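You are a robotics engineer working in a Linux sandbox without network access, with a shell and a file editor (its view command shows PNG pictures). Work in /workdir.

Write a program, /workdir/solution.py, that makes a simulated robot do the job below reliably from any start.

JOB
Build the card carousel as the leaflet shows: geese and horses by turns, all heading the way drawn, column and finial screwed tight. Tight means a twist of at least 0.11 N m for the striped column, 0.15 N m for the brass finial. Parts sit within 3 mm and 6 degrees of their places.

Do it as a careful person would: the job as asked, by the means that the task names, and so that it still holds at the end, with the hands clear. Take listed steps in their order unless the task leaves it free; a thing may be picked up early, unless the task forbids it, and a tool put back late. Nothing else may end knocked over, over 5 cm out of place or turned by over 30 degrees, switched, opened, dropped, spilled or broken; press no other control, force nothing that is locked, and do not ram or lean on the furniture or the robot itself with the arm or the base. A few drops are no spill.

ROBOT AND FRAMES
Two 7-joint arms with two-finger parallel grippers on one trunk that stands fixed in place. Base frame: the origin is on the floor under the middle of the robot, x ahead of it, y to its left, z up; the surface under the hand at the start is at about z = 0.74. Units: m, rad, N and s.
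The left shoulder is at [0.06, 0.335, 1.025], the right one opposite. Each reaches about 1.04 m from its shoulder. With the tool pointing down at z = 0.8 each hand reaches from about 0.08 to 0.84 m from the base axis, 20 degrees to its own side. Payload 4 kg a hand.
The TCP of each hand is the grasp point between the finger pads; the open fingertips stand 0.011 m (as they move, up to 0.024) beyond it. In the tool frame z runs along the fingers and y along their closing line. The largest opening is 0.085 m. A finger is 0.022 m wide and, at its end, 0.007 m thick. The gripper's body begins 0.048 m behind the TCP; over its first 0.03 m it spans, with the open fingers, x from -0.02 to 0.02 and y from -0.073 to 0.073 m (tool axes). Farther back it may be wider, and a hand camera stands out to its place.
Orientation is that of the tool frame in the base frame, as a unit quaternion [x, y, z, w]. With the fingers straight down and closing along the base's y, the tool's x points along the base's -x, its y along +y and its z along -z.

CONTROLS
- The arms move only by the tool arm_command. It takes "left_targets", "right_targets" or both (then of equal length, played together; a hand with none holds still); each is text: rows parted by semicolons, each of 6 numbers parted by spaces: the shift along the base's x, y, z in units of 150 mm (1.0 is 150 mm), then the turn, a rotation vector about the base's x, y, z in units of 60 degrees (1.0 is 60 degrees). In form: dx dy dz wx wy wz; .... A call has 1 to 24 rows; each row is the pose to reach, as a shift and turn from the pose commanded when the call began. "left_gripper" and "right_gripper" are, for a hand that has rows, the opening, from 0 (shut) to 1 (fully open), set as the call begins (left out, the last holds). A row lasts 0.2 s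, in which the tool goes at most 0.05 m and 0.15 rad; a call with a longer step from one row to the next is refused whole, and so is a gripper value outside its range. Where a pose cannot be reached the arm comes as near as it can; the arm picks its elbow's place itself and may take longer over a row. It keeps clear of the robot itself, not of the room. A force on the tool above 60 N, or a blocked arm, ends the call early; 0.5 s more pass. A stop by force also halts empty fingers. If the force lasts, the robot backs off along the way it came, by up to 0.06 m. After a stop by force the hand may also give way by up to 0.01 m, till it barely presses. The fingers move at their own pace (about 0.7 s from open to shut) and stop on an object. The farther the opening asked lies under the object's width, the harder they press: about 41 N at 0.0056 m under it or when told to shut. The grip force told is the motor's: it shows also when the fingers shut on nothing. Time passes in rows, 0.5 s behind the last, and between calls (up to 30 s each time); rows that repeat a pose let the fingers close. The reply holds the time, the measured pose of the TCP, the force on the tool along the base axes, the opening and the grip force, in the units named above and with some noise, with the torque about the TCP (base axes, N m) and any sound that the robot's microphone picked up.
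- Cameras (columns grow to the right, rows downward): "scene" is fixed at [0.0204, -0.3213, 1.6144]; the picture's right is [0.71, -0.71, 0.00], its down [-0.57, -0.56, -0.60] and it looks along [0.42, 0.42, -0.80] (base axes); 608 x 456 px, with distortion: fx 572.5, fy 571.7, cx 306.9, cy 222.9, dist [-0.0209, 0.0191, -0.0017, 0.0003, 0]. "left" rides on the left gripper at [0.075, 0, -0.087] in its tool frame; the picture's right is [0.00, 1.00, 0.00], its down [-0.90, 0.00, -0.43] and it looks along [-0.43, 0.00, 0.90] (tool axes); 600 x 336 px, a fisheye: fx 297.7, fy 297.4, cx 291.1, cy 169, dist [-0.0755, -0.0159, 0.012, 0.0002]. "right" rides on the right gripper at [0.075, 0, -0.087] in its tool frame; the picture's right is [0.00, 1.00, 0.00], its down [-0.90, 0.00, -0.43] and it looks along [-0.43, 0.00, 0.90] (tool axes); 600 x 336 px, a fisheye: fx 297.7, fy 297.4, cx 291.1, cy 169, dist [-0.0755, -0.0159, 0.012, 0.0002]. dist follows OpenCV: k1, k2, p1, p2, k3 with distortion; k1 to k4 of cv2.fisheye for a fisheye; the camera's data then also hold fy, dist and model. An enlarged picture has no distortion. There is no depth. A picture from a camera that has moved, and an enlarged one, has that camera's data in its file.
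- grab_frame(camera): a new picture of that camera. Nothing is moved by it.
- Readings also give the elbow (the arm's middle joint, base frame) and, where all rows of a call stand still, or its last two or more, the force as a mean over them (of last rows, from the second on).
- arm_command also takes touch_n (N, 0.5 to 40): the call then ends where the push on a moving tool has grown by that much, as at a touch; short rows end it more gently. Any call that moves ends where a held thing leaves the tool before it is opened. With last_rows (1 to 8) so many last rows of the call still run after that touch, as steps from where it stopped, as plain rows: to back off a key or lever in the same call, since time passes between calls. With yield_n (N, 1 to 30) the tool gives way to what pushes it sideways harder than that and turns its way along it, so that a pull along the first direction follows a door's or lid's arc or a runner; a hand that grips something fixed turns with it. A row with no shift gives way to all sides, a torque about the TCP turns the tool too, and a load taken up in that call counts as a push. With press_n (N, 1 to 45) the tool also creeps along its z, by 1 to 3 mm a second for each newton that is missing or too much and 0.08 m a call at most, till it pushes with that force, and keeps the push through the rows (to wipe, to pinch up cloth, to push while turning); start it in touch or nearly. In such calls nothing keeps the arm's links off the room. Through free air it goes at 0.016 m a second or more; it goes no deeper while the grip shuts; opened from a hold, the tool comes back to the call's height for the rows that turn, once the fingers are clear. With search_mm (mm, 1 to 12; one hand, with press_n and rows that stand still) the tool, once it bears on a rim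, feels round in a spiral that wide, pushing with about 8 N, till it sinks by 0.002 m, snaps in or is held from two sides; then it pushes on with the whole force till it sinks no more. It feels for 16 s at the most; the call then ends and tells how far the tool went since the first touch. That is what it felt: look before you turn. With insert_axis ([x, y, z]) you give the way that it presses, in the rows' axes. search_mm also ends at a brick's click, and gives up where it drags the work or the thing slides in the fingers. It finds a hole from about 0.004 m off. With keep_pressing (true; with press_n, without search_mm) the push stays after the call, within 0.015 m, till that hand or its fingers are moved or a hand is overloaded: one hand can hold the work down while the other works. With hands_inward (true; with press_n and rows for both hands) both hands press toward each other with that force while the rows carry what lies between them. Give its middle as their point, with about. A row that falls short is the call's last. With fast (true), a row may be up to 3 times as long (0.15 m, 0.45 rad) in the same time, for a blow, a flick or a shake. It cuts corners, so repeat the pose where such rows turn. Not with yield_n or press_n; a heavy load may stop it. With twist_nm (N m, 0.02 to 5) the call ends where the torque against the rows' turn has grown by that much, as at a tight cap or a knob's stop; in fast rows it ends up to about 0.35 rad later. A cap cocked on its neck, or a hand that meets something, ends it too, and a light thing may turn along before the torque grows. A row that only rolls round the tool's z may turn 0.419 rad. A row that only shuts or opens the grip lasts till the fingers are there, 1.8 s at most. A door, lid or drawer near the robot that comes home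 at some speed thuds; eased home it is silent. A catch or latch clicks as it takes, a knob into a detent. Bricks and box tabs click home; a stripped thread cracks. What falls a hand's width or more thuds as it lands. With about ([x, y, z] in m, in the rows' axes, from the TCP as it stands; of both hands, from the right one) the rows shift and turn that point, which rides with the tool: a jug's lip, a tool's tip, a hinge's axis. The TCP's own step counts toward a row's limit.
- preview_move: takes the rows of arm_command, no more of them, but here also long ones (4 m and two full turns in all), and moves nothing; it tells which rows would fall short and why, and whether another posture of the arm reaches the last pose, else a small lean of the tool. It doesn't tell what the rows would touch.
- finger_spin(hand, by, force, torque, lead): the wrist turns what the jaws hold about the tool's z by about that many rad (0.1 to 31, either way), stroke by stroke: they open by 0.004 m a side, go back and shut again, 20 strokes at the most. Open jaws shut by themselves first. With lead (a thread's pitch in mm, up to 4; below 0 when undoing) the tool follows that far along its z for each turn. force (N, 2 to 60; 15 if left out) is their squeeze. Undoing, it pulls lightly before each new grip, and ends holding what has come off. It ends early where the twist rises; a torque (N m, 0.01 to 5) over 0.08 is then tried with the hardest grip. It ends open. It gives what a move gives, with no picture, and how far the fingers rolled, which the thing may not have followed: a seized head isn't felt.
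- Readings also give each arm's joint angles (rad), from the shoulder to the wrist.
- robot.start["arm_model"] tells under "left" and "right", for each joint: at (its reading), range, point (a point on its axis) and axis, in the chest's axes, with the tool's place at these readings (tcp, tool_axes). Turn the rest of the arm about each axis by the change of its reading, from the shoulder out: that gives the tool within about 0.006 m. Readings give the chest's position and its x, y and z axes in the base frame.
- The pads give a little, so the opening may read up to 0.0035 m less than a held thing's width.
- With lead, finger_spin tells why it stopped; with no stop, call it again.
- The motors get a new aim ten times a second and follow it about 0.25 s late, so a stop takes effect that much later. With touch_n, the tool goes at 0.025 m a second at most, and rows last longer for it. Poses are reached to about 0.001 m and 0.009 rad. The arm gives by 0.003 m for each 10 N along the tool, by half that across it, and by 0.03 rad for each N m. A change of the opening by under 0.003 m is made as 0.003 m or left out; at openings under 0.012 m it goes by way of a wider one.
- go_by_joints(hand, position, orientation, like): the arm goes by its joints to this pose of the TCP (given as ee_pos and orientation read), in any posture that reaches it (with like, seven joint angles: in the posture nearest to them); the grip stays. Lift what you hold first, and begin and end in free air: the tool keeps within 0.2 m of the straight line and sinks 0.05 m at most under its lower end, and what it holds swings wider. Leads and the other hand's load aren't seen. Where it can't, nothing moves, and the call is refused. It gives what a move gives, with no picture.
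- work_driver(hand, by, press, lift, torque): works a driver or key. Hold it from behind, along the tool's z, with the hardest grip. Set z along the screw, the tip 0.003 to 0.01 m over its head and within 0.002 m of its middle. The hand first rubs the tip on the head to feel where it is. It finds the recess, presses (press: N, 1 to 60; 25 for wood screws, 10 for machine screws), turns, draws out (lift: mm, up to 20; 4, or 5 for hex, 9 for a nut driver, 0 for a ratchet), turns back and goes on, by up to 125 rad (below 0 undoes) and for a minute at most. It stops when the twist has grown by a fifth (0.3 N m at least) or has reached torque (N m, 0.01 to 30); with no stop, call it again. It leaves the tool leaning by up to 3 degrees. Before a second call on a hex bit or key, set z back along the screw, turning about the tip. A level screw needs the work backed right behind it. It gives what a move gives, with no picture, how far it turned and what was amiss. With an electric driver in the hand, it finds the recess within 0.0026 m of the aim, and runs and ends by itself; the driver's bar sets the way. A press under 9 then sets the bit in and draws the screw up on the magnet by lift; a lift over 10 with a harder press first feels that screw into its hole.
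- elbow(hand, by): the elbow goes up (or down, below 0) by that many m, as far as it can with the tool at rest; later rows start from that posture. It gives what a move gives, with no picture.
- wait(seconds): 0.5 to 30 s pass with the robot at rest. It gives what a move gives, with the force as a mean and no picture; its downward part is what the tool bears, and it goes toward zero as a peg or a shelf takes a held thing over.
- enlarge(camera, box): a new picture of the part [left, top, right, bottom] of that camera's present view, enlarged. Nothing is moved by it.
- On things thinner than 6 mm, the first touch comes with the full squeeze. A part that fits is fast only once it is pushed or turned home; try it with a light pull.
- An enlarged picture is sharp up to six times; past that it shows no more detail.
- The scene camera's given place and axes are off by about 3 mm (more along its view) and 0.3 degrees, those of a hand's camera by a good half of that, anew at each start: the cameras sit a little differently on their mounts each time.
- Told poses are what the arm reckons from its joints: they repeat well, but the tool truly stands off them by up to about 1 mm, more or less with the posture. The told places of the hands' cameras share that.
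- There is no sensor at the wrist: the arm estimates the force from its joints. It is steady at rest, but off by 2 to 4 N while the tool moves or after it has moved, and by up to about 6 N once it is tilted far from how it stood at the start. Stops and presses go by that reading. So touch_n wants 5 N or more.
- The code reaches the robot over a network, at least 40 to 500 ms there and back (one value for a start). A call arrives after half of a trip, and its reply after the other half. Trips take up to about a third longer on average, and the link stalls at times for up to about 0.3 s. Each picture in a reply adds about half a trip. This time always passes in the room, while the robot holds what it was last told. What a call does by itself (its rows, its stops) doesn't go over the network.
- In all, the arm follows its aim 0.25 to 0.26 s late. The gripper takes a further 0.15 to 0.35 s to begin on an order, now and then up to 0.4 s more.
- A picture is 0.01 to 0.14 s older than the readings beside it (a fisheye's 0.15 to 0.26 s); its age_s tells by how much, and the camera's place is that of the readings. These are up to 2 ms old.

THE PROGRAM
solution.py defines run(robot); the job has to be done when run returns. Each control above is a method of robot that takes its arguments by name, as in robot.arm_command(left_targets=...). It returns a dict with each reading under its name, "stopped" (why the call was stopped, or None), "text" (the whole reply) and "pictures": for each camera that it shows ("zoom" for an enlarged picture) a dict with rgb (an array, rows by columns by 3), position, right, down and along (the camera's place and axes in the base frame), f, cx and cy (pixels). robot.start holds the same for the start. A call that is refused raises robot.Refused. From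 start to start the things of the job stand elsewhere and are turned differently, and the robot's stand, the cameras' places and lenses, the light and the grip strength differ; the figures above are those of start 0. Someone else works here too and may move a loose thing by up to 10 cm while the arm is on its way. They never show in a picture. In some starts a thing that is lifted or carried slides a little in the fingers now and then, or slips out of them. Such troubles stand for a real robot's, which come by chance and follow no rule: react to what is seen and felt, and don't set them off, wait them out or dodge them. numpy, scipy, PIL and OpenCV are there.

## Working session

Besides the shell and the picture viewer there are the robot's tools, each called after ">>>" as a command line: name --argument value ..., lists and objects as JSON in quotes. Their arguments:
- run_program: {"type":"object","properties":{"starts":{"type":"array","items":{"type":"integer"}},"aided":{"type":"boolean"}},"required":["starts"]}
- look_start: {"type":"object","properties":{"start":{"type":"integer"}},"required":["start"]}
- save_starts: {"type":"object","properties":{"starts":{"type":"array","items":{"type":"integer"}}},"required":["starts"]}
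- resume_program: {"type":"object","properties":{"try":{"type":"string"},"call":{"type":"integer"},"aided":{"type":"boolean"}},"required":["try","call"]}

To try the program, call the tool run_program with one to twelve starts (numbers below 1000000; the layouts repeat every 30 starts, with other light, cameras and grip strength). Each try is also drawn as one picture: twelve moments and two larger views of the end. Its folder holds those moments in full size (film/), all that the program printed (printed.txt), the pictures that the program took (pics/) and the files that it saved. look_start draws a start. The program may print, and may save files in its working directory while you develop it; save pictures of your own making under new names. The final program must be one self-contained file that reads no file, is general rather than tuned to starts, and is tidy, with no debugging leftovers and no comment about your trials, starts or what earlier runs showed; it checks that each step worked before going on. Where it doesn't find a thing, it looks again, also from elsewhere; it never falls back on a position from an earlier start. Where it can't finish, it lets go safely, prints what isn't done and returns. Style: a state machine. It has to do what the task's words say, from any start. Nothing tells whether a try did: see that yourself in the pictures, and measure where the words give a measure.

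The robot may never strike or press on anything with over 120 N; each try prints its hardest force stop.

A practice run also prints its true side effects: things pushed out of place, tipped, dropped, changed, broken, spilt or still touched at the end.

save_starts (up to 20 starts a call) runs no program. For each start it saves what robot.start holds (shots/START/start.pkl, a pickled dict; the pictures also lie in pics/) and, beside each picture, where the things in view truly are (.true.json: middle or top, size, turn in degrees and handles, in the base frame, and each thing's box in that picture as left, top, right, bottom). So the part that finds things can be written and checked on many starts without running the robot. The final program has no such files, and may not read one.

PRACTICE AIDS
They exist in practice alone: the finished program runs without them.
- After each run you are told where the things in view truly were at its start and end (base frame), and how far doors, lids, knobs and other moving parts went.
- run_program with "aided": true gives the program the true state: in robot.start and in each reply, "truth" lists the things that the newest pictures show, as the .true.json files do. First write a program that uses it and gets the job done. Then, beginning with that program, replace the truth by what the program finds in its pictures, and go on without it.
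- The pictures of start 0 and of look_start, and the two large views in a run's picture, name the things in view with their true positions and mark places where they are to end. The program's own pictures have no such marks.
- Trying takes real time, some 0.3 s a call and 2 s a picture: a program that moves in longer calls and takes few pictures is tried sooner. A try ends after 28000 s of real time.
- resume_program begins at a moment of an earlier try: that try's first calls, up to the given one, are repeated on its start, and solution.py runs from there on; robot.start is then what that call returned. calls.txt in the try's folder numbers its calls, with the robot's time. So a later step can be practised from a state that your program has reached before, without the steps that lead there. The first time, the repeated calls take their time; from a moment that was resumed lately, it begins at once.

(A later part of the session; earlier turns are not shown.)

```bash
cd /workdir && cat src/50_job.py; cat tools/sol.sh tools/devhook.py
```

```text
# ---------------------------------------------------------------- the job

class State(Enum):
    SURVEY = auto()
    CALIBRATE = auto()
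    FIND = auto()
    PICK = auto()
    RELAY = auto()
    MOUNT = auto()
    SCREW = auto()
    CHECK = auto()
    STRAIGHTEN = auto()
    TURN_DECK = auto()
    REVIEW = auto()
    RECOVER = auto()
    FINISH = auto()
    DONE = auto()


PROBES = millimetres((0, 0, 0), (0, 0, 0), (1.8, 0, 0), (-1.8, 0, 0), (0, 1.3, 0), (0, -1.3, 0), (3.5, 0, 0), (-3.5, 0, 0))
STROKE, SHORT_STROKE, SNUG, PRESS = 180 * DEG, 24 * DEG, 8 * DEG, 4.0
TROUBLES_PER_STEP, RELAYS_PER_STEP, STRAIGHTENINGS_PER_PART = 10, 10, 3


class Job:
    def __init__(self, robot):
        self.link = Link(robot)
        self.hands = [Hand(self.link, side) for side in ("left", "right")]
        self.room = Room()
        self.pilot = Pilot(self.hands, self.room)
        self.planner = Planner(self.pilot)
        self.eyes = Eyes(self.planner)
        self.calibrated = self.reviewed = False
        self.part = None  # the part of this step, once it is chosen
        self.troubles, self.relays, self.misses, self.straightenings = Counter(), Counter(), Counter(), Counter()
        self.state = State.SURVEY

    @property
    def step(self):
        return len(STEPS) - len(self.room.to_do())

    def run(self):
        while self.state is not State.DONE:
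            self.planner.doubt = 0.04 * self.troubles[self.step]
            try:
                self.state = getattr(self, self.state.name.lower())()
            except Trouble as trouble:
                print(f"{self.state.name}: {trouble}")
                self.troubles[self.step] += 1
                self.state = State.RECOVER if self.troubles[self.step] < TROUBLES_PER_STEP else State.FINISH

    def pending(self):
        """The state in which the job goes on."""
        if not self.calibrated:
            return State.CALIBRATE
        if self.room.load:
            return State.RELAY if self.room.load.taken_lying and not self.room.load.part.kind.foot else State.MOUNT
        self.part = self.part or next((part for part in self.room.mounted() if not part.checked), None)
        if self.part and self.part.mounted:
            return State.SCREW if self.part.kind.twist and not self.part.tight else State.CHECK
        if not self.room.to_do():
            return State.FINISH
        return State.REVIEW if self.room.to_do()[0] is CANOPY and not self.reviewed else State.FIND

    # ------------------------------------------------------------ states

    def survey(self):
        """Looks over the whole table."""
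        self.eyes.overlook()
        self.eyes.read_views(self.part)
        return self.pending()

    def calibrate(self):
        """Learns how each camera sits on its hand, and reads the survey anew with that."""
        for hand in self.hands:
            self.eyes.calibrate(hand)
        self.calibrated, self.room.mat, self.room.holders = True, None, []
        self.eyes.read_views(self.part)
        return State.FIND

    def find(self):
        """Takes a close look where the survey has spotted the next part, until it is found."""
        room = self.room
        if not self.part or not self.part.pose:
            self.part = min(room.loose(self.part.kind if self.part else room.to_do()[0]),
                            key=lambda part: level_distance(part.pose.p, room.carousel.p) if part.pose else np.inf)
        part = self.part
        while part.pose and not self.eyes.examine(part):
            part.pose = room.leads.pop(0) if room.leads else None
        if not part.pose:
            raise Trouble(f"the {part.kind.name} is not in sight")
        fell, room.leads, room.left_at = room.left_at is not None, [], None
        if fell and part.kind is CANOPY and level_distance(part.pose.p, room.carousel.p) > CANOPY_RADIUS:
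            self.part = None
            return State.REVIEW
        return State.PICK

    def pick(self):
        """Takes the part with a grip that also suits its seat, or else a place on the way there."""
        part, kind, planner = self.part, self.part.kind, self.planner
        direct = (kind.foot or not part.lying) and planner.transfer(part, self.room.places(kind, part.lying))
        if not direct and kind in FIGURES and (not part.lying or self.relays[self.step] % 4):
            if planner.transfer(part, [(0.0, part.pose)]):
                return State.TURN_DECK
        plan = direct or planner.transfer(part, planner.way_stations(part))
        if not plan:
            raise Trouble(f"no hand can get at the {kind.name}")
        _, hand, grip = plan
        self.reach_for(hand, part, grip)
        self.take_hold(hand, grip)
        self.room.load = Load(hand, part, grip, part.pose)
        closing = hand.pose.R[:, 1]
        self.room.load.place_at(part.pose.shifted(dot(hand.pose.p - part.middle, closing) * closing))
        on_axis_of_carousel = level_distance(part.pose.p, self.room.carousel.p) < 10 * MM
        self.rise(hand, (HOVER + (kind.mouth - part.pose.p[2] if on_axis_of_carousel else 0)) * EZ, 4 * MM)
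        return State.MOUNT if direct else State.RELAY

    def relay(self):
        """Sets the part down so that the next grip is a better one."""
        load = self.room.load
        self.relays[self.step] += 1
        choice = self.planner.place(load.hand, load.part, load.grip, self.planner.way_stations(load.part) + [(5.0, load.source)])
        if not choice or self.relays[self.step] > RELAYS_PER_STEP:
            raise Trouble(f"the {load.part.kind.name} cannot be brought to its seat")
        self.set_down(choice[1])
        return State.FIND

    def mount(self):
        """Puts the part in the hand onto the carousel."""
        room, load = self.room, self.room.load
        hand, part, kind = load.hand, load.part, load.part.kind
        choice = self.planner.place(hand, part, load.grip, room.places(kind, load.taken_lying))
        if not choice:
            return State.RELAY
        seat = room.carousel.inverse() @ choice[1]
        mouth, rest = (Pose(at_height(seat.p, z), seat.R) for z in (kind.mouth, kind.seat + kind.thread))
        self.eyes.sight(mouth)
        load.goal = room.carousel @ rest
        self.pilot.travel(hand, room.carousel @ mouth.shifted(HOVER * EZ) @ load.grip.tool)
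        if kind.foot:
            self.eyes.measure_foot(mouth)
        else:
            self.eyes.measure_load()
        self.line_up(room.carousel @ mouth @ Pose(PROBES[self.misses[part] % len(PROBES)]))
        foot = self.lower_to(rest.p[2], lightly=kind in FIGURES)
        if foot.p[2] < (mouth.p[2] + rest.p[2]) / 2:
            if room.is_seat(kind, room.carousel @ rest):
                room.add_to_carousel(part, room.carousel @ rest)
            else:
                part.pose = room.left_at = room.carousel @ rest
            self.let_go()
            return self.pending()
        on_rim = foot.p[2] < kind.mouth + 10 * MM
        if on_rim:
            load.place_at(Pose(at_height(foot.p, kind.mouth), foot.R))  # the rim tells the foot's true height
        self.rise(hand, HOVER * EZ, 4 * MM)
        self.misses[part] += 1
        if self.misses[part] % 4 == 0 or not on_rim:
            raise Trouble(f"the {kind.name} does not go into its seat")
        return State.MOUNT

    def screw(self):
        """Turns the part clockwise, stroke by stroke, until there have been three signs that it is tight."""
        part, kind = self.part, self.part.kind
        choice = self.planner.turning([part], -STROKE - SNUG)
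        if not choice:
            raise Trouble(f"no hand can turn the {kind.name}")
        _, hand, _, grip = choice
        self.reach_for(hand, part, grip)
        start, signs = part.pose @ grip.tool, 0
        for _ in range(24):
            ahead = THREAD_TURNS - SHORT_STROKE / 2 - part.turned
            turned, stopped, twist = self.stroke(hand, grip, np.clip(ahead, SHORT_STROKE, STROKE))
            more = stopped + (twist > kind.twist + 0.02) + (twist > 2 * kind.twist)
            part.turned, signs = part.turned + turned, signs + more if more or ahead < 0 else 0
            if signs >= 3:
                part.pose, part.tight = Pose(at_height(self.room.carousel.p, kind.seat), part.pose.R), True
                self.clear_of(hand, part)
                return State.CHECK
            hand.roll(turned, 0.4)
            hand.move(start)
        raise Trouble(f"the {kind.name} does not get tight")

    def check(self):
        """Looks whether the part sits in its place."""
        part = self.part
        pose = self.eyes.inspect(part)
        if not pose or np.linalg.norm(pose.p - part.pose.p) > 2.5 * MM or pose.lean > 5.5 * DEG:
            if not part.tight:
                part.pose = self.room.left_at = pose or part.pose
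                part.mounted = False
            raise Trouble(f"the {part.kind.name} does not sit in its place")
        if part.kind in FIGURES and pose.lean > UPRIGHT and self.straightenings[part] < STRAIGHTENINGS_PER_PART:
            return State.STRAIGHTEN
        part.checked, self.part = True, None
        return self.pending()

    def straighten(self):
        """Pinches a figure that leans in its slot, which draws it upright."""
        self.straightenings[self.part] += 1
        self.lead_round([self.part], 0.0)
        return State.CHECK

    def turn_deck(self):
        """Turns the deck by one of its figures, to bring the free seats within reach."""
        self.relays[self.step] += 1
        to_the_robot = min((wrap(np.pi - bearing(place.p - self.room.carousel.p))
                            for _, place in self.room.places(self.part.kind, self.part.lying)), key=abs)
        angle = np.copysign(45 * DEG, to_the_robot)
        if self.relays[self.step] > RELAYS_PER_STEP or not self.lead_round(self.room.mounted(*FIGURES), angle):
            raise Trouble(f"no seat for the {self.part.kind.name} is within reach")
        return State.FIND

    def review(self):
        """Looks at all figures once more, before the canopy covers them."""
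        for part in self.eyes.doubtful_figures():
            part.checked = False
        self.reviewed = True
        return self.pending()

    def recover(self):
        """Frees the hands, and has everything looked at anew."""
        load = self.room.load
        if load and not load.hand.holds(load.grip):
            over_its_goal = load.goal and level_distance(load.pose().p, load.goal.p) < 15 * MM
            load.part.pose, self.room.left_at, self.room.load = None, load.goal if over_its_goal else load.pose(), None
        for hand in self.hands:
            hand.settle()
            if hand.pose.p[2] < 1.0:
                if not self.room.load_of(hand) and hand.reading("grasp_force") > 5:
                    hand.grip(hand.width + 12 * MM)
                hand.shift(min(0.1, 1.02 - hand.pose.p[2]) * way_out(hand.pose), 0.012)
                hand.settle()
        return State.SURVEY

    def finish(self):
        """Puts down what is still held, clears the hands and tells what is not done."""
        undone = [kind.name for kind in self.room.to_do()]
        letting_go = [self.recover, self.give_back, self.drop_gently] if undone else []
        for action in letting_go + [partial(self.pilot.park, hand) for hand in self.hands]:
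            try:
                action()
            except Trouble as trouble:
                print(f"FINISH: {trouble}")
        print("Not done: " + ", ".join(undone) if undone else "The carousel is built.")
        return State.DONE

    # ------------------------------------------------------------ handling

    @staticmethod
    def rise(hand, by, step):
        stopped = hand.shift(by, step)
        if stopped:
            raise Trouble(f"the {hand.side} hand was stopped on its way up: {stopped}")

    def clear_of(self, hand, part):
        self.rise(hand, over(hand.pose, hand.width, part.top).p - hand.pose.p, 0.012)

    def reach_for(self, hand, part, grip):
        """Brings the open fingers round the part, after a last look from above."""
        self.pilot.travel(hand, over(part.pose @ grip.tool, grip.opening, part.top), grip.opening)
        self.eyes.last_look(hand, part)
        self.descend(hand, part, grip)

    @staticmethod
    def descend(hand, part, grip):
        goal = part.pose @ grip.tool
        hand.move(over(goal, grip.opening, part.top, 6 * MM))
        if hand.shift(goal.p - hand.pose.p, 4 * MM, touch_n=10) and hand.pose.p[2] > goal.p[2] + 1.5 * MM:
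            raise Trouble(f"the fingers met something on their way down to the {part.kind.name}")

    def take_hold(self, hand, grip):
        hand.grip(0.0)
        if not hand.holds(grip):
            raise Trouble(f"the fingers did not close on the {self.part.kind.name}")

    def lead_round(self, figures, angle):
        """Pinches one of these figures upright and leads it round by the angle; returns whether one was in reach."""
        choice = self.planner.turning(figures, angle)
        if choice:
            _, hand, figure, grip = choice
            grip = replace(grip, opening=grip.opening + 7 * MM)
            self.pilot.travel(hand, over(figure.pose @ grip.tool, grip.opening, figure.top), grip.opening)
            self.eyes.locate_carousel(hand)
            self.descend(hand, figure, grip)
            self.take_hold(hand, grip)
            if angle:
                hand.roll(angle, 0.04, about=at_height(self.room.carousel.p - hand.pose.p, 0).tolist())
                self.room.move_carousel(self.room.carousel.spun(angle))
            hand.grip(grip.opening)
            self.clear_of(hand, figure)
        return bool(choice)

    def line_up(self, mouth):
        """Brings the load's foot down to just above this pose, correcting its way as it goes."""
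        load = self.room.load
        for _ in range(7):
            foot = load.pose(load.hand.glance().tool)
            off, height = at_height(mouth.p - foot.p, 0), foot.p[2] - mouth.p[2]
            if height < 4.5 * MM and np.linalg.norm(off) < 0.6 * MM:
                return
            askew = turn_vector(mouth.R @ foot.R.T)
            askew = askew if np.linalg.norm(askew) > 0.7 * DEG else np.zeros(3)
            move = off + ((2.5 if 4.5 * MM < height < 12 * MM else 8) * MM - height) * EZ
            row = np.append(move - np.cross(askew, foot.p - load.hand.pose.p), askew)
            if load.hand.send([row * k / 4 for k in (1, 2, 3, 4, 4)], touch_n=9):
                return

    def lower_to(self, z, lightly=False):
        """Lowers the load's foot to this height, or until it bears on something; returns the load's pose.

        Lightly, it ends a hair above that height: a push off the axis would rock the deck.
        """
        load, aim = self.room.load, z + (0.6 if lightly else -4) * MM
        for force in (6, 8):
            load.hand.shift((aim - load.pose().p[2]) * EZ, 1.3 * MM, touch_n=force)
            if not load.hand.holds(load.grip):
                raise Trouble(f"the {load.part.kind.name} has left the fingers")
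            if load.pose().p[2] < z + 2 * MM:
                break
        return load.pose()

    def stroke(self, hand, grip, angle):
        """Grips, turns clockwise and lets go; returns the turn, whether a twist stopped it, and the twist at its end.

        Pressing down keeps the base from turning along. A stop by twist turns the hand back a little,
        so a short slow turn follows it.
        """
        self.take_hold(hand, grip)
        yaw = hand.pose.yaw
        stopped = bool(hand.roll(-angle, 0.16 if angle > SHORT_STROKE else 0.06, press_n=PRESS, twist_nm=0.25))
        if stopped:
            hand.roll(-SNUG, 0.04, press_n=PRESS)
        loaded = hand.reading("ft_torque")[2]
        hand.grip(grip.opening)
        return wrap(yaw - hand.pose.yaw - angle / 2) + angle / 2, stopped, loaded - hand.reading("ft_torque")[2]

    def let_go(self):
        load, self.room.load = self.room.load, None
        load.hand.grip(load.grip.opening)
        self.clear_of(load.hand, load.part)

    def set_down(self, place):
        load = self.room.load
        self.pilot.travel(load.hand, place.shifted(HOVER * EZ) @ load.grip.tool)
        into_holder = load.part.kind.foot and not load.taken_lying
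        if not into_holder:
            self.eyes.measure_load()
        self.line_up(place.shifted((TAB_LENGTH if into_holder else 3 * MM) * EZ))
        self.lower_to(place.p[2])
        load.part.pose = self.room.left_at = place
        self.let_go()

    def give_back(self):
        if self.room.load:
            self.set_down(self.room.load.source)

    def drop_gently(self):
        """Lowers a load that could not be given back onto whatever is below it, and lets go."""
        load = self.room.load
        if load:
            load.hand.settle()
            load.hand.shift(-self.room.over_floor(load.pose().point(load.part.kind.surface)) * EZ, 4 * MM, touch_n=6)
            load.part.pose = load.pose()
            self.let_go()


def run(robot):
    Job(robot).run()
#!/bin/bash
# sol.sh [state.pkl] [stop expr] [statement on job j]  -> dev stub
cd /workdir; bash tools/build.sh
S=${1:+\'/workdir/runs/$1\'}
cat > solution.py <<F
import sys; sys.path.insert(0,'/workdir/tools')
import devhook
from lib import *
def run(robot):
    devhook.G['stop']=lambda j: ${2:-sum(j.troubles.values())>0}
    j=devhook.make(robot,${S:-None})
    ${3:-pass}
    j.run()
F
# development wrapper: logs, overlays, resume.
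import sys,os,pickle,time,glob,io
sys.path.insert(0,'/workdir/tools')
import lib
from lib import *
np.set_printoptions(precision=1,suppress=True,linewidth=200)
KINDS={k.name:k for k in [BASE]+STEPS}
G=dict(n=0,calls=0,job=None,truth={},t0=time.time(),pics=True,stop=None,previews=0,after=None)
def log(*a):
    with open('log.txt','a') as f: print('[%d %.0fs]'%(G['calls'],time.time()-G['t0']),*a,file=f)
class P(pickle.Pickler):
    def persistent_id(s,o):
        if isinstance(o,Kind): return ('kind',o.name)
        if G['job'] is not None and o is G['job'].link.robot: return ('robot',0)
class U(pickle.Unpickler):
    def persistent_load(s,i): return KINDS[i[1]] if i[0]=='kind' else s.robot
def load(path,robot=None):
    u=U(open(path,'rb')); u.robot=robot; return u.load()
def dump(o,path): P(open(path,'wb')).dump(o)
def draw(v,shape,pose):
    im=np.nan_to_num(getattr(v,'raw',v.rgb)).astype(float); im[np.isnan(v.rgb[...,0])]*=[.6,.6,1.5]
    im=(255*(im.clip(0,255)/255)**.75).astype(np.uint8)[...,::-1].copy()
    for u in v.project(seen_outline(shape,pose,v)[:,0]): cv2.circle(im,tuple(int(x) for x in np.round(u*8).clip(-1e5,1e5)),9,(255,0,255),-1,cv2.LINE_AA,3)
    return im
def freeze(view):
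    v=View.__new__(View); v.__dict__.update(view.__dict__); v.nan=np.packbits(np.isnan(v.rgb[...,0])); v.rgb=None; v.raw=cv2.imencode('.png',v.raw)[1]; return v
def truth_of(kind,near):
    T=[t for t in G.get('last',[]) if t['name'].split()[-1]==kind.name]
    return min(T,key=lambda t:np.linalg.norm(np.array(t['centre'])-near)) if T else None
def tstr(kind,pose):
    m=pose.point(kind.middle); t=truth_of(kind,m)
    return '' if not t else 'TRUE d%s tilt %s yaw %s (est lean %.1f yaw %.0f)'%(((np.array(t['centre'])-m)*1000).round(),t['tilt'],t['yaw'],pose.lean/DEG,pose.yaw/DEG)
def cur():
    j=G['job']; return j.part.kind if j.part else (j.room.to_do()+[FLAG])[0]
def install():
    call0,view0,find0=Link.call,View.__init__,lib.find
    def vinit(s,*a): view0(s,*a); s.raw=s.rgb.astype(np.uint8)
    def find(views,shape,guess,spans,frame=None,blank=None):
        p,s=find0(views,shape,guess,spans,frame,blank); G['n']+=1; who=sys._getframe(1).f_code.co_name.replace('<dictcomp>','review'); f=guess
        kind=cur(); name='f%03d_%s_%s'%(G['n'],kind.name,who)
        log('  ',name,'sup %.2f'%s,'p',p.p*1000,'loc',(p.p-f.p)@f.R*1000,'rot',turn_vector(f.R.T@p.R)/DEG,tstr(kind,p) if shape is kind.shape or shape is kind.foot else '')
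        if G['pics']:
            cv2.imwrite(name+'.jpg',np.hstack([draw(v,shape,p) for v in views]),[1,88])
            if who!='fit_freely': pickle.dump(([freeze(v) for v in views],f,p,spans,frame,G.get('last')),open(name+'.pkl','wb'))
        return p,s
    def call(s,control,**a):
        if control!='preview_move': G['calls']+=1
        else: G['previews']+=1
        r=call0(s,control,**a); j=G['job']
        if control=='preview_move':
            if 'fall short' in r['text']: log('      preview',sys._getframe(2).f_code.co_name,[l[:150] for l in r['text'].split('\n') if 'fall short' in l])
            return r
        if r.get('pictures'): G['last']=r.get('truth') or []
        for t in r.get('truth') or []: G['truth'].setdefault(t['name'],[]).append((G['calls'],t))
        side='left' if 'left_targets' in a else 'right' if 'right_targets' in a else a.get('hand')
        opts={k:v for k,v in a.items() if 'targets' not in k and k not in('position','orientation','like')}
        extra=[l for l in r['text'].split('\n') if l and not l.startswith(('t:','left_','right_','chest','left joints','right joints','stopped'))] if side else []
        if side and (opts or r['stopped'] or extra):
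            log('     ',side[0],opts,'p',np.array(r[side+'_ee_pos'])*1000,'F',np.array(r[side+'_ft_force']),'Tz %.2f'%r[side+'_ft_torque'][2],'w %.1f g %.0f'%(r[side+'_width']*1000,r[side+'_grasp_force']),(r['stopped'] or '')[:90],[e[:140] for e in extra] or '',[(t['name'][-6:],t['yaw']) for t in r.get('truth') or [] if t['name'][-4:] in('nial','base','lumn')] if j.state is State.SCREW else '')
        if control=='grab_frame' and j.room.load and j.room.load.hand.side==a['camera']:
            ld=j.room.load; v=View(r['pictures'][a['camera']],ld.hand.mount_error)
            log('      glance foot',(ld.pose(v.tool).p*1000).round(2).tolist())
        if G['after']: G['after'](j,control,a,r)
        return r
    lib.find,Link.call,View.__init__=find,call,vinit
    for st in State:
        if st is State.DONE: continue
        def wrapped(s,f=getattr(Job,st.name.lower()),st=st):
            if s.state is not st: return f(s)
            log('==',st.name,cur().name,s.step,'t=%.0f'%s.link.readings['t'],'previews',G['previews'])
            if st in (State.FIND,State.FINISH) and s.step and G['truth']:
                T=[t for L in G['truth'].values() for c,t in L if c>G['calls']-8]; T={(t['name'],round(bearing(np.array(t['centre'])-s.room.carousel.p)*3/np.pi+.01)*(t['name'][9:12]!='dec')):t for t in T}
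                log('   truth',[(t['name'][9:12],round(t['centre'][2]*1000),t['tilt']) for t in T.values() if t['name'][9:12] in('goo','hor','dec') and level_distance(t['centre'],s.room.carousel.p)<.07])
            if G['stop'] and G['stop'](s): return State.DONE
            views=s.eyes.views; s.eyes.views=[] if s.calibrated else views; rd=s.link.readings; s.link.readings=None
            G['dump']=(G['calls'],G['previews'])
            dump(s,'state_%04d.pkl'%(G['calls']+G['previews'])); s.eyes.views=views; s.link.readings=rd
            try: return f(s)
            except Trouble as t: log('!! TROUBLE',t); raise
        setattr(Job,st.name.lower(),wrapped)
    rv=Eyes.read_views
    def read_views(s,*a):
        j=G['job']
        if G['pics']: pickle.dump([(h.side,v.raw,{k:x for k,x in v.__dict__.items() if k not in('rgb','raw')}) for h,v in s.views],open('views%d.pkl'%s.surveys,'wb'))
        if sum(j.troubles.values()):
            T={(t['name'],tuple(t['centre'])):t for L in G['truth'].values() for c,t in L if c>G['calls']-26}; pickle.dump(list(T.values()),open('truth%d.pkl'%s.surveys,'wb'))
            log('   TRUTH',[(t['centre'],t['yaw'],t['tilt']) for t in T.values() if t['name'].endswith(cur().name)])
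        rv(s,*a); log('   mat',s.room.mat.p*1000,round(s.room.mat.yaw/DEG),'leaflet',s.room.leaflet.p*1000,round(s.room.leaflet.yaw/DEG),'; '.join('%s %s'%(p.kind.name,(p.middle*1000).round() if p.pose else None) for p in s.room.parts if not p.mounted or p.kind is BASE))
    Eyes.read_views=read_views
    tr=Planner.transfer
    def transfer(s,part,places):
        r=tr(s,part,places)
        if r: t=part.pose@r[2].tool; log('   plan %.2f w%.0f o%.0f'%(r[0],r[2].width*1000,r[2].opening*1000),r[1].side,'z',t.R[:,2].round(2).tolist(),'x',t.R[:,0].round(2).tolist())
        return r
    Planner.transfer=transfer
install()
def make(robot,state=None):
    G.update(n=0,calls=0,previews=0,truth={},t0=time.time())
    if state:
        job=load(state,robot); job.link.readings=robot.start; G['calls']=int(state[-8:-4])
    else: job=Job(robot)
    G['job']=job
    if 't' not in robot.start or 'left_ee_pos' not in robot.start: job.link.call('wait',seconds=0.5)
    return job
def run(robot,state=None): make(robot,state).run()
```

```bash
cd /workdir && cat tools/lg.sh; grep -v "preview " runs/044_start52/log.txt | grep -v "glance foot" | grep -v "_examine\|_fit_freely" | cut -c1-230 | head -120
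```

```text
#!/bin/bash
# lg.sh run [from-line] : short log
grep -v "^$" /workdir/runs/$1*/log.txt | sed -e 's/  */ /g; s/\[ /[/g; s/stopped in row/STOP row/; s/_gripper//; s/\([0-9]\.[0-9][0-9][0-9]\)[0-9]*/\1/g' | tail -n +${2:-1} | cut -c1-${3:-200}
[569 0s] == SURVEY goose 4 t=773 previews 0
[587 34s]    mat [451.  55. 749.] -1 leaflet [699. -19. 740.] -6 base [505.  49. 780.]; goose [483. 159. 801.]; goose [281.  37. 801.]; horse [ 475. -251.  801.]; horse [523. -43. 801.]; horse [ 481. -103.  801.]; canopy [535. 319
[587 34s] == FIND goose 4 t=801 previews 18
[587 34s]    truth [('dec', 786, 0), ('goo', 824, 0)]
[593 64s] !! TROUBLE the goose is not in sight
[593 64s] == RECOVER goose 4 t=818 previews 23
[594 75s] == SURVEY goose 4 t=835 previews 23
[611 102s]    TRUTH [([0.465, 0.019, 0.824], -48.0, 0), ([0.619, -0.175, 0.749], -99.0, 99), ([0.481, 0.161, 0.769], -168.0, 111)]
[611 106s]    mat [451.  55. 749.] -1 leaflet [699. -19. 740.] -6 base [507.  55. 780.]; goose [ 623. -175.  746.]; goose [479. 169. 801.]; horse [ 477. -253.  801.]; horse [ 479. -173.  801.]; horse [527. -37. 801.]; canopy [535.
[611 106s] == FIND goose 4 t=862 previews 40
[611 106s]    truth [('dec', 786, 0), ('goo', 824, 0)]
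[615 122s] == PICK goose 4 t=875 previews 44
[615 125s]    plan 4.54 w7 o15 right z [-0.15, 0.01, -0.99] x [-0.98, 0.16, 0.15]
[616 126s]       r {'right_gripper': 0.1764705882352941} p [ 623.2 -211.8  853.2] F [ 0.3  0.6 -0.2] Tz 0.03 w 14.4 g 0   
[619 135s]    f011_goose_last_look sup 0.84 p [ 570. -167.  756.] loc [ 0.5 -0.   0.1] rot [ 0.  -0.2 -0. ] TRUE d[-0. -0.  0.] tilt 99 yaw -99.0 (est lean 98.5 yaw 86)
[621 137s]       r {'touch_n': 10} p [ 659.3 -180.8  765.7] F [ 1.5  2.5 -0.3] Tz 0.26 w 14.4 g 0   
[622 140s]       r {'right_gripper': 0.0} p [ 659.3 -180.8  765.8] F [ 1.5  2.4 -0.3] Tz 0.27 w 6.8 g 21   
[623 145s] == MOUNT goose 4 t=897 previews 47
[627 163s]    f012_goose_locate_carousel sup 0.23 p [502.5  53.  773. ] loc [ 4.7 -1.6  0. ] rot [  0.   0. -28.] 
[627 163s] !! TROUBLE the carousel is not where it was seen
[627 163s] == RECOVER goose 4 t=905 previews 50
[628 177s] == SURVEY goose 4 t=909 previews 50
[646 233s]    TRUTH [([0.465, 0.019, 0.824], -48.0, 0), ([0.619, -0.175, 0.749], -99.0, 99), ([0.481, 0.161, 0.769], -168.0, 111), ([0.619, -0.175, 0.775], -99.0, 99), ([0.619, -0.175, 0.895], -99.0, 99), ([0.394, 0.036, 0.873], -
[646 235s]    mat [451.  55. 749.] -1 leaflet [699. -19. 740.] -6 base [505.  53. 780.]; goose [ 619. -175.  749.]; goose [481. 171. 801.]; horse [ 471. -249.  801.]; horse [521. -41. 801.]; horse [ 475. -169.  801.]; canopy [537.
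[646 235s] == MOUNT goose 4 t=941 previews 67
[651 274s]    f013_goose_locate_carousel sup 0.23 p [505.7  53.6 773. ] loc [-0.9  0.1  0. ] rot [  0.    0.  -28.5] 
[651 274s] !! TROUBLE the carousel is not where it was seen
[651 274s] == RECOVER goose 4 t=961 previews 74
[652 283s] == SURVEY goose 4 t=965 previews 74
[671 332s]    TRUTH [([0.465, 0.019, 0.824], -48.0, 0), ([0.417, -0.553, 1.028], 100.0, 90), ([0.481, 0.161, 0.769], -168.0, 111), ([0.368, -0.033, 0.853], -116.0, 46), ([0.395, 0.021, 0.834], -103.0, 0), ([0.394, 0.023, 0.8], -10
[671 334s]    mat [451.  55. 749.] -1 leaflet [699. -19. 740.] -6 base [507.  55. 780.]; goose [ 619. -175.  749.]; goose [483. 161. 801.]; horse [ 481. -249.  801.]; horse [ 547. -183.  801.]; horse [537. -23. 801.]; canopy [537.
[671 334s] == MOUNT goose 4 t=996 previews 92
[676 353s]    f014_goose_locate_carousel sup 0.22 p [503.1  53.  773. ] loc [ 4.3 -1.1  0. ] rot [  0.    0.  -26.6] 
[676 353s] !! TROUBLE the carousel is not where it was seen
[676 353s] == RECOVER goose 4 t=1014 previews 97
[677 360s] == SURVEY goose 4 t=1018 previews 97
[678 364s]       r {} p [ 377.  -401.2 1018.9] F [0.  0.  0.2] Tz 0.13 w 0.0 g 18 stopped in row 20 (right hand): the held thing left the tool; the commanded pose is now th ['heard: thud'] 
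[678 364s] !! TROUBLE the right arm did not get through: stopped in row 20 (right hand): the held thing left the tool; the commanded pose is now the measured one
[678 364s] == RECOVER goose 4 t=1023 previews 98
[678 364s] == SURVEY goose 4 t=1023 previews 98
[690 376s]       r {'right_gripper': 1.0} p [ 326.7 -205.3 1033. ] F [-1.5  1.6 -0.7] Tz 0.05 w 85.3 g 0   
[697 381s]    TRUTH [([0.465, 0.019, 0.824], -48.0, 0), ([0.416, -0.553, 1.028], 100.0, 91), ([0.481, 0.161, 0.769], -168.0, 111), ([0.392, -0.002, 0.848], -109.0, 14), ([0.393, 0.035, 0.836], -109.0, 1), ([0.393, 0.039, 0.8], -10
[697 385s]    mat [451.  55. 749.] -1 leaflet [699. -19. 740.] -6 base [505.  47. 780.]; goose [ 425. -343.  746.]; goose [479. 171. 801.]; horse [ 475. -251.  801.]; horse [521. -47. 801.]; horse [ 477. -103.  801.]; canopy [535.
[697 385s] == FIND goose 4 t=1051 previews 116
[697 385s]    truth [('dec', 786, 0)]
[701 395s] == PICK goose 4 t=1063 previews 120
[701 397s]    plan 3.54 w22 o30 right z [0.01, 0.21, -0.98] x [0.68, 0.71, 0.16]
[702 398s]       r {'right_gripper': 0.3529411764705882} p [ 427.3 -345.5  907.5] F [ 0.7  3.1 -1.2] Tz 0.12 w 30.4 g 0   
[705 401s]    f017_goose_last_look sup 0.77 p [ 457.6 -304.2  756.7] loc [-0.2 -0.  -0.2] rot [-0.   0.1  0. ] TRUE d[0. 0. 0.] tilt 99 yaw 137.0 (est lean 99.1 yaw -3)
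[707 402s]       r {'touch_n': 10} p [ 449.4 -317.2  777.3] F [0.1 1.6 0.1] Tz 0.20 w 30.4 g 0   
[708 403s]       r {'right_gripper': 0.0} p [ 449.4 -317.2  777.3] F [0.1 1.6 0.2] Tz 0.20 w 22.0 g 21   
[709 406s]       r {} p [ 448.8 -316.9  801.9] F [ 0.9 -0.1 -1.9] Tz 0.12 w 0.0 g 15 stopped in row 7 (right hand): the held thing left the tool; the commanded pose is now the  
[709 406s] !! TROUBLE the right hand was stopped on its way up: stopped in row 7 (right hand): the held thing left the tool; the commanded pose is now the measured one
[709 406s] == RECOVER goose 4 t=1080 previews 123
[710 406s]       r {'right_gripper': 0.1411764705882353} p [ 448.7 -316.9  802. ] F [ 0.9 -0.2 -2. ] Tz 0.13 w 12.0 g 0   
[711 407s] == SURVEY goose 4 t=1084 previews 123
[723 419s]       r {'right_gripper': 1.0} p [ 382.9 -155.7 1031.9] F [ 1.3  0.7 -0.1] Tz 0.14 w 85.3 g 0   
[730 424s]    TRUTH [([0.465, 0.019, 0.824], -48.0, 0), ([0.423, -0.34, 0.749], 137.0, 99), ([0.481, 0.161, 0.769], -168.0, 111), ([0.422, -0.341, 0.749], 137.0, 98), ([0.423, -0.336, 0.75], 135.0, 90)]
[730 428s]    mat [451.  55. 749.] -1 leaflet [699. -19. 740.] -6 base [505.  51. 780.]; goose [ 427. -327.  770.]; goose [483. 149. 801.]; horse [ 477. -251.  801.]; horse [ 481. -175.  801.]; horse [529. -41. 801.]; canopy [537.
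[730 428s] == FIND goose 4 t=1112 previews 141
[730 428s]    truth [('dec', 786, 0)]
[761 529s] !! TROUBLE the goose is not in sight
[761 529s] == RECOVER goose 4 t=1221 previews 165
[762 534s] == SURVEY goose 4 t=1234 previews 165
[780 552s]    TRUTH [([0.465, 0.019, 0.824], -48.0, 0), ([0.423, -0.336, 0.75], 135.0, 90), ([0.481, 0.161, 0.769], -168.0, 111)]
[780 555s]    mat [451.  55. 749.] -1 leaflet [699. -19. 740.] -6 base [503.  51. 780.]; goose [ 427. -337.  746.]; goose [481. 173. 801.]; horse [ 475. -251.  801.]; horse [521. -39. 801.]; horse [ 515. -169.  801.]; canopy [533.
[780 555s] == FIND goose 4 t=1264 previews 183
[780 555s]    truth [('dec', 786, 0)]
[785 569s] == PICK goose 4 t=1279 previews 187
[785 573s]    plan 3.78 w7 o15 right z [-0.35, -0.35, -0.87] x [-0.61, -0.62, 0.49]
[786 574s]       r {'right_gripper': 0.1764705882352941} p [ 426.  -339.9  907. ] F [ 0.5  2.6 -0.5] Tz -0.04 w 14.9 g 0   
[788 575s]    f054_goose_last_look sup 0.68 p [ 458.4 -300.6  750.2] loc [-0.2 -0.   0.8] rot [0.  0.1 0. ] TRUE d[0. 0. 0.] tilt 90 yaw 135.0 (est lean 90.4 yaw -68)
[790 577s]       r {'touch_n': 10} p [ 404.3 -354.6  774. ] F [-0.8  3.6 -1.5] Tz 0.29 w 14.9 g 0   
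[791 578s]       r {'right_gripper': 0.0} p [ 404.3 -354.7  774. ] F [-0.8  3.6 -1.6] Tz 0.28 w 7.2 g 22   
[792 580s] == RELAY goose 4 t=1296 previews 190
[793 583s]       r {} p [ 403.7 -354.8  839.3] F [ 1.3  1.6 -0.6] Tz -0.07 w 0.0 g 18 stopped in row 3 (right hand): the held thing left the tool; the commanded pose is now the  
[793 583s] !! TROUBLE the right arm did not get through: stopped in row 3 (right hand): the held thing left the tool; the commanded pose is now the measured one
[793 583s] == RECOVER goose 4 t=1298 previews 192
```

```bash
cd /workdir && grep -v "preview " runs/044_start52/log.txt | grep -v "glance foot" | grep -v "_examine\|_fit_freely" | cut -c1-210 | tail -n +79 | grep -v "mat \[" | head -70; grep -h "left the tool" runs/0[2-4]*/log.txt -l; for f in runs/0[2-4]*/log.txt; do n=$(grep -c "left the tool" $f); [ $n -gt 0 ] && echo $f $n; done
```

```text
runs/028_start13/log.txt
runs/029_start13/log.txt
runs/043_start51/log.txt
runs/044_start52/log.txt
runs/028_start13/log.txt 2
runs/029_start13/log.txt 2
runs/043_start51/log.txt 2
runs/044_start52/log.txt 6
```

```bash
cd /workdir && grep -v "preview <" runs/044_start52/log.txt | grep -v "glance foot" | grep -v "_examine\|_fit_freely" | awk -F'[][ ]' '$2>=793' | cut -c1-200 | grep -v "mat \[" | head -60; grep -B12 "left the tool" runs/043_start51/log.txt | cut -c1-200 | head -30
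```

```text
[793 583s]       r {} p [ 403.7 -354.8  839.3] F [ 1.3  1.6 -0.6] Tz -0.07 w 0.0 g 18 stopped in row 3 (right hand): the held thing left the tool; the commanded pose is now the  
[793 583s] !! TROUBLE the right arm did not get through: stopped in row 3 (right hand): the held thing left the tool; the commanded pose is now the measured one
[793 583s] == RECOVER goose 4 t=1298 previews 192
[383 1043s]    f068_goose_examine sup 0.55 p [ 476.7 -195.   750.4] loc [0.3 1.7 0. ] rot [  0.    0.  -11.4] TRUE d[-1. -0.  0.] tilt 2 yaw -92.0 (est lean 0.0 yaw -91)
[383 1044s]    f069_goose_fit_freely sup 0.85 p [ 474.4 -195.1  750.4] loc [ 0.2 -2.3  0. ] rot [-2.3 -0.1 -0.8] TRUE d[-0.  0.  0.] tilt 2 yaw -92.0 (est lean 2.3 yaw -92)
[383 1047s]    plan 0.46 w3 o17 right z [-0.01, 0.57, -0.82] x [-0.06, -0.82, -0.57]
[384 1052s]       r {} p [ 463.8 -193.7  905.8] F [0.7 0.6 0.5] Tz -0.10 w 16.8 g 0  ['stops so far: 2, the hardest at 85 N'] 
[385 1056s]       r {} p [ 480.8 -198.8  902.8] F [-0.8  0.3  1.1] Tz -0.35 w 16.8 g 0  ['stops so far: 2, the hardest at 85 N'] 
[386 1056s]       r {'right_gripper': 0.2} p [ 480.9 -198.7  903.2] F [-0.8  0.1  1.3] Tz -0.29 w 16.8 g 0  ['stops so far: 2, the hardest at 85 N'] 
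[387 1057s]    f070_goose_last_look sup 0.75 p [ 474.5 -195.1  750.4] loc [0.  0.1 0. ] rot [ 0.  -0.   0.1] TRUE d[-0.  0.  0.] tilt 2 yaw -92.0 (est lean 2.3 yaw -92)
[388 1058s]       r {} p [ 479.  -200.2  884.6] F [-0.2 -1.2 -0.2] Tz -0.10 w 16.8 g 0  ['stops so far: 2, the hardest at 85 N'] 
[389 1060s]       r {'touch_n': 10} p [ 478.6 -199.1  852.5] F [ 0.4 -0.7  1. ] Tz -0.10 w 16.8 g 0  ['stops so far: 2, the hardest at 85 N'] 
[390 1063s]       r {'right_gripper': 0.0} p [ 478.2 -198.8  852.3] F [-0.4 -1.1  0.9] Tz -0.12 w 2.9 g 27  ['stops so far: 2, the hardest at 85 N'] 
[391 1067s]       r {} p [ 478.6 -199.2  877.6] F [ 0.1 -1.3 -0.8] Tz -0.13 w 2.9 g 28  ['stops so far: 2, the hardest at 85 N'] 
[392 1069s]       r {} p [ 478.4 -199.3  897.8] F [-0.4 -0.9 -0.2] Tz -0.23 w 2.9 g 28  ['stops so far: 2, the hardest at 85 N'] 
[393 1072s]       r {} p [ 496.7 -140.  1024. ] F [ 0.  -0.7  0.2] Tz -0.22 w 0.0 g 26 stopped in row 5 (right hand): the held thing left the tool; the commanded pose is now the ['heard: thud', 'stops
[393 1072s] !! the right arm did not get through: stopped in row 5 (right hand): the held thing left the tool; the commanded pose is now the measured one
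```

```bash
cd /workdir && ls runs/044_start52/*.jpg | head -70 | xargs -n1 basename | tr '\n' ' '; cat tools/mont.py | head -20; python3 tools/mont.py out/a.png 3 500 runs/044_start52/f012*.jpg runs/044_start52/f013*.jpg runs/044_start52/f011*.jpg
```

```text
f001_goose_examine.jpg f002_goose_examine.jpg f003_goose_examine.jpg f004_goose_examine.jpg f005_goose_examine.jpg f006_goose_examine.jpg f007_goose_examine.jpg f008_goose_fit_freely.jpg f009_goose_examine.jpg f010_goose_fit_freely.jpg f011_goose_last_look.jpg f012_goose_locate_carousel.jpg f013_goose_locate_carousel.jpg f014_goose_locate_carousel.jpg f015_goose_examine.jpg f016_goose_fit_freely.jpg f017_goose_last_look.jpg f018_goose_examine.jpg f019_goose_examine.jpg f020_goose_fit_freely.jpg f021_goose_examine.jpg f022_goose_examine.jpg f023_goose_fit_freely.jpg f024_goose_examine.jpg f025_goose_examine.jpg f026_goose_fit_freely.jpg f027_goose_examine.jpg f028_goose_examine.jpg f029_goose_examine.jpg f030_goose_examine.jpg f031_goose_examine.jpg f032_goose_examine.jpg f033_goose_examine.jpg f034_goose_fit_freely.jpg f035_goose_examine.jpg f036_goose_examine.jpg f037_goose_examine.jpg f038_goose_examine.jpg f039_goose_examine.jpg f040_goose_examine.jpg f041_goose_examine.jpg f042_goose_fit_freely.jpg f043_goose_examine.jpg f044_goose_examine.jpg f045_goose_examine.jpg f046_goose_examine.jpg f047_goose_examine.jpg f048_goose_examine.jpg f049_goose_examine.jpg f050_goose_fit_freely.jpg f051_goose_examine.jpg f052_goose_examine.jpg f053_goose_fit_freely.jpg f054_goose_last_look.jpg import sys,cv2,numpy as np
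# mont.py out cols size [flip] files...
out,cols,size=sys.argv[1],int(sys.argv[2]),int(sys.argv[3]); fs=sys.argv[4:]
flip=fs[0]=='flip'
if flip: fs=fs[1:]
ims=[]
for f in fs:
    im=cv2.imread(f)
    if flip: im=im[::-1,::-1].copy()
    h,w=im.shape[:2]; s=size/w
    im=cv2.resize(im,(size,int(round(h*s))),interpolation=cv2.INTER_AREA if s<1 else cv2.INTER_CUBIC)
    cv2.putText(im,f.split('/')[-1][:-4],(3,12),0,0.45,(0,255,255),1)
    ims.append(im)
H=max(i.shape[0] for i in ims)
ims=[np.pad(i,((0,H-i.shape[0]),(0,0),(0,0))) for i in ims]
while len(ims)%cols: ims.append(ims[0]*0)
cv2.imwrite(out,np.vstack([np.hstack(ims[i:i+cols]) for i in range(0,len(ims),cols)]))
```

View /workdir/out/a.png

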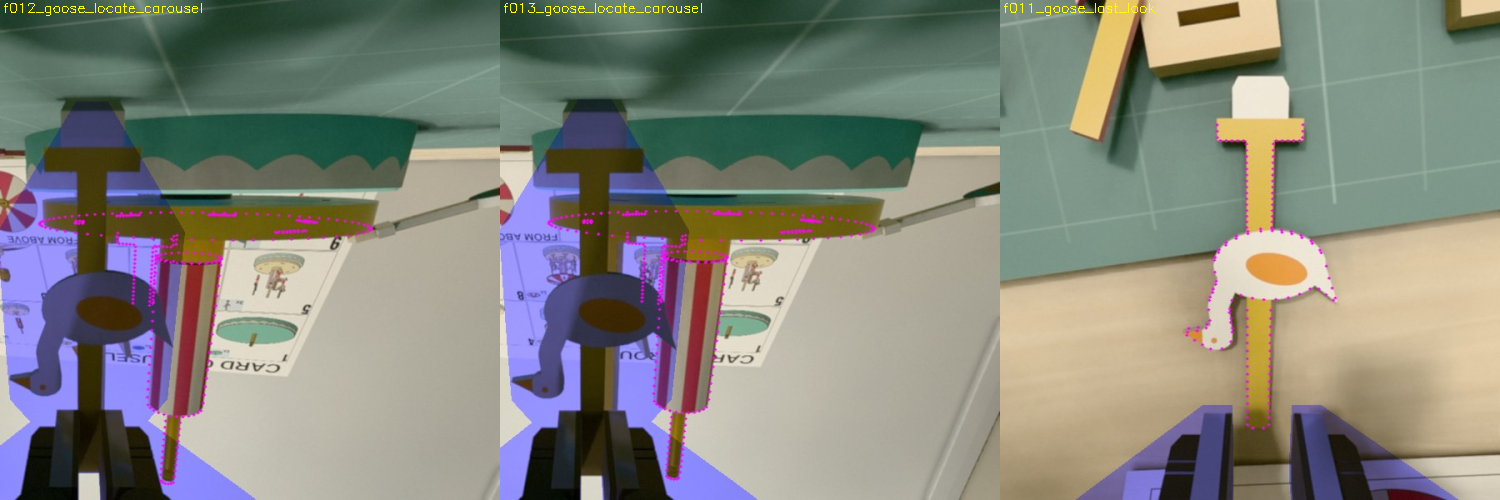

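```bash
cd /workdir && cat tools/ed.py tools/off.py tools/sv2.py | head -90; grep "_examine\|_fit_freely" runs/044_start52/log.txt | sed -n 15,24p | cut -c1-220
```

```text
import glob
def sub(p,*pairs):
    p=glob.glob('/workdir/src/'+p+'*')[0] if '/' not in p else p
    s=open(p).read()
    for a,b in zip(pairs[::2],pairs[1::2]):
        assert s.count(a)==1,(p,s.count(a),a); s=s.replace(a,b)
    open(p,'w').write(s)
# offline helpers without hooks
import sys,glob,pickle,time,os; sys.path.insert(0,'/workdir/tools'); os.chdir('/workdir')
import lib
from lib import *
np.set_printoptions(precision=1,suppress=True,linewidth=200)
KINDS={k.name:k for k in [BASE]+STEPS}
def thaw(v):
    v.raw=cv2.imdecode(v.raw,1); v.rgb=v.raw.astype(np.float32)
    v.rgb[np.unpackbits(v.nan)[:v.rgb[...,0].size].reshape(v.rgb.shape[:2])>0]=np.nan; return v
def unpack(path):
    v,f,p=pickle.load(open(path,'rb'))[:3]; return ([thaw(x) for x in v] if isinstance(v,list) else thaw(v)),f,p
def overlay(v,shape,*poses):
    im=np.nan_to_num(getattr(v,'raw',v.rgb)).astype(float); im[np.isnan(v.rgb[...,0])]*=[.6,.6,1.5]
    im=(255*(im.clip(0,255)/255)**.75).astype(np.uint8)[...,::-1].copy()
    for pose,c in zip(poses,[(255,0,255),(0,255,255),(255,255,0)]):
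        for u in v.project(seen_outline(shape,pose,v)[:,0]): cv2.circle(im,tuple(int(x) for x in np.round(u*8).clip(-1e5,1e5)),10,c,-1,cv2.LINE_AA,3)
    return im
def sheet(ims,cols,size,path='/workdir/out/a.png'):
    ims=[cv2.resize(i,(size,size*i.shape[0]//i.shape[1]),interpolation=cv2.INTER_AREA) for i in ims]; ims+=[np.zeros_like(ims[0])]*(-len(ims)%cols)
    cv2.imwrite(path,np.vstack([np.hstack(ims[k:k+cols]) for k in range(0,len(ims),cols)]))
# saved surveys of dev runs
from off import *
def views_of(path):
    out=[]
    for side,raw,d in pickle.load(open(path,'rb')):
        v=View.__new__(View); v.__dict__.update(d); v.raw=raw; v.rgb=raw.astype(np.float32); out.append((side,v))
    return out
def survey_of(path):
    V=views_of(path); casts={s:colour_cast([v for t,v in V if t==s]) for s in dict(V)}
    return Survey([v for _,v in V],[casts[s] for s,_ in V]),casts
def top(S,z,cols):
    "ortho picture and colour maps"
    x,y=np.meshgrid(*[np.arange(n)*CELL+c for n,c in zip(S.size,S.corner)],indexing='ij'); P=np.stack([x,y,0*x+z],-1)
    C=np.array([np.where(v.sample(v.project(P),unhidden(v))[...,None]>.9,v.colours(P),np.nan) for v in S.views])
    import warnings; warnings.simplefilter('ignore')
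    ims=[np.nan_to_num(np.nanmedian(C,0)).astype(np.uint8)[...,::-1]]+[np.dstack([S.level(c,z)]*3) for c in cols]
    return [np.ascontiguousarray(i[::-1,::-1]) for i in ims]
[734 439s]    f020_goose_fit_freely sup 0.39 p [ 460.2 -302.1  759.2] loc [ 0.1 16.   4.5] rot [10.9 -0.7  7.5] TRUE d[-1.  1. -3.] tilt 90 yaw 135.0 (est lean 97.0 yaw 3)
[738 449s]    f021_goose_examine sup 0.19 p [ 447.2 -354.6  717.5] loc [ -8.2 -28.5  -2.8] rot [-24.9   7.7 -34.9] TRUE d[21.  7. 15.] tilt 90 yaw 135.0 (est lean 69.2 yaw -170)
[738 452s]    f022_goose_examine sup 0.16 p [ 449.5 -358.3  738.1] loc [ 6.   7.9 -6.6] rot [ 10.6 -12.3 -34.3] TRUE d[22.  9.  6.] tilt 90 yaw 135.0 (est lean 83.7 yaw -7)
[738 453s]    f023_goose_fit_freely sup 0.19 p [ 451.3 -351.7  723.1] loc [-6.9  2.7 -1. ] rot [ 3.3  8.  -4.4] TRUE d[20.  7. 16.] tilt 90 yaw 135.0 (est lean 77.0 yaw -177)
[745 465s]    f024_goose_examine sup 0.23 p [ 423.9 -338.5  748.4] loc [ 5.1 -2.4 -4.8] rot [  4.5 -10.4  -2. ] TRUE d[-33. -36.  -2.] tilt 90 yaw 135.0 (est lean 85.7 yaw -69)
[745 467s]    f025_goose_examine sup 0.25 p [ 423.7 -338.5  748. ] loc [-5.  2. -5.] rot [-4.9 10.3  2.4] TRUE d[-33. -36.  -2.] tilt 90 yaw 135.0 (est lean 84.9 yaw -199)
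[745 468s]    f026_goose_fit_freely sup 0.26 p [ 423.6 -338.5  748.1] loc [ 0.  0. -0.] rot [-0.  -0.  -0.4] TRUE d[-33. -36.  -3.] tilt 90 yaw 135.0 (est lean 84.9 yaw -204)
[750 478s]    f027_goose_examine sup 0.11 p [ 421.7 -329.   750.4] loc [-9.9 10.   0. ] rot [ 0.   0.  -5.4] TRUE d[  1.  -7. -51.] tilt 90 yaw 135.0 (est lean 0.0 yaw -235)
[750 479s]    f028_goose_examine sup 0.13 p [ 437.6 -316.4  750.4] loc [10.4 10.3  0. ] rot [ 0.   0.  30.4] TRUE d[-15. -20. -51.] tilt 90 yaw 135.0 (est lean 0.0 yaw -20)
[750 480s]    f029_goose_examine sup 0.12 p [ 417.5 -326.3  750.4] loc [ 7.4 10.2  0. ] rot [0.  0.  9.8] TRUE d[  6. -10. -51.] tilt 90 yaw 135.0 (est lean 0.0 yaw -160)
```

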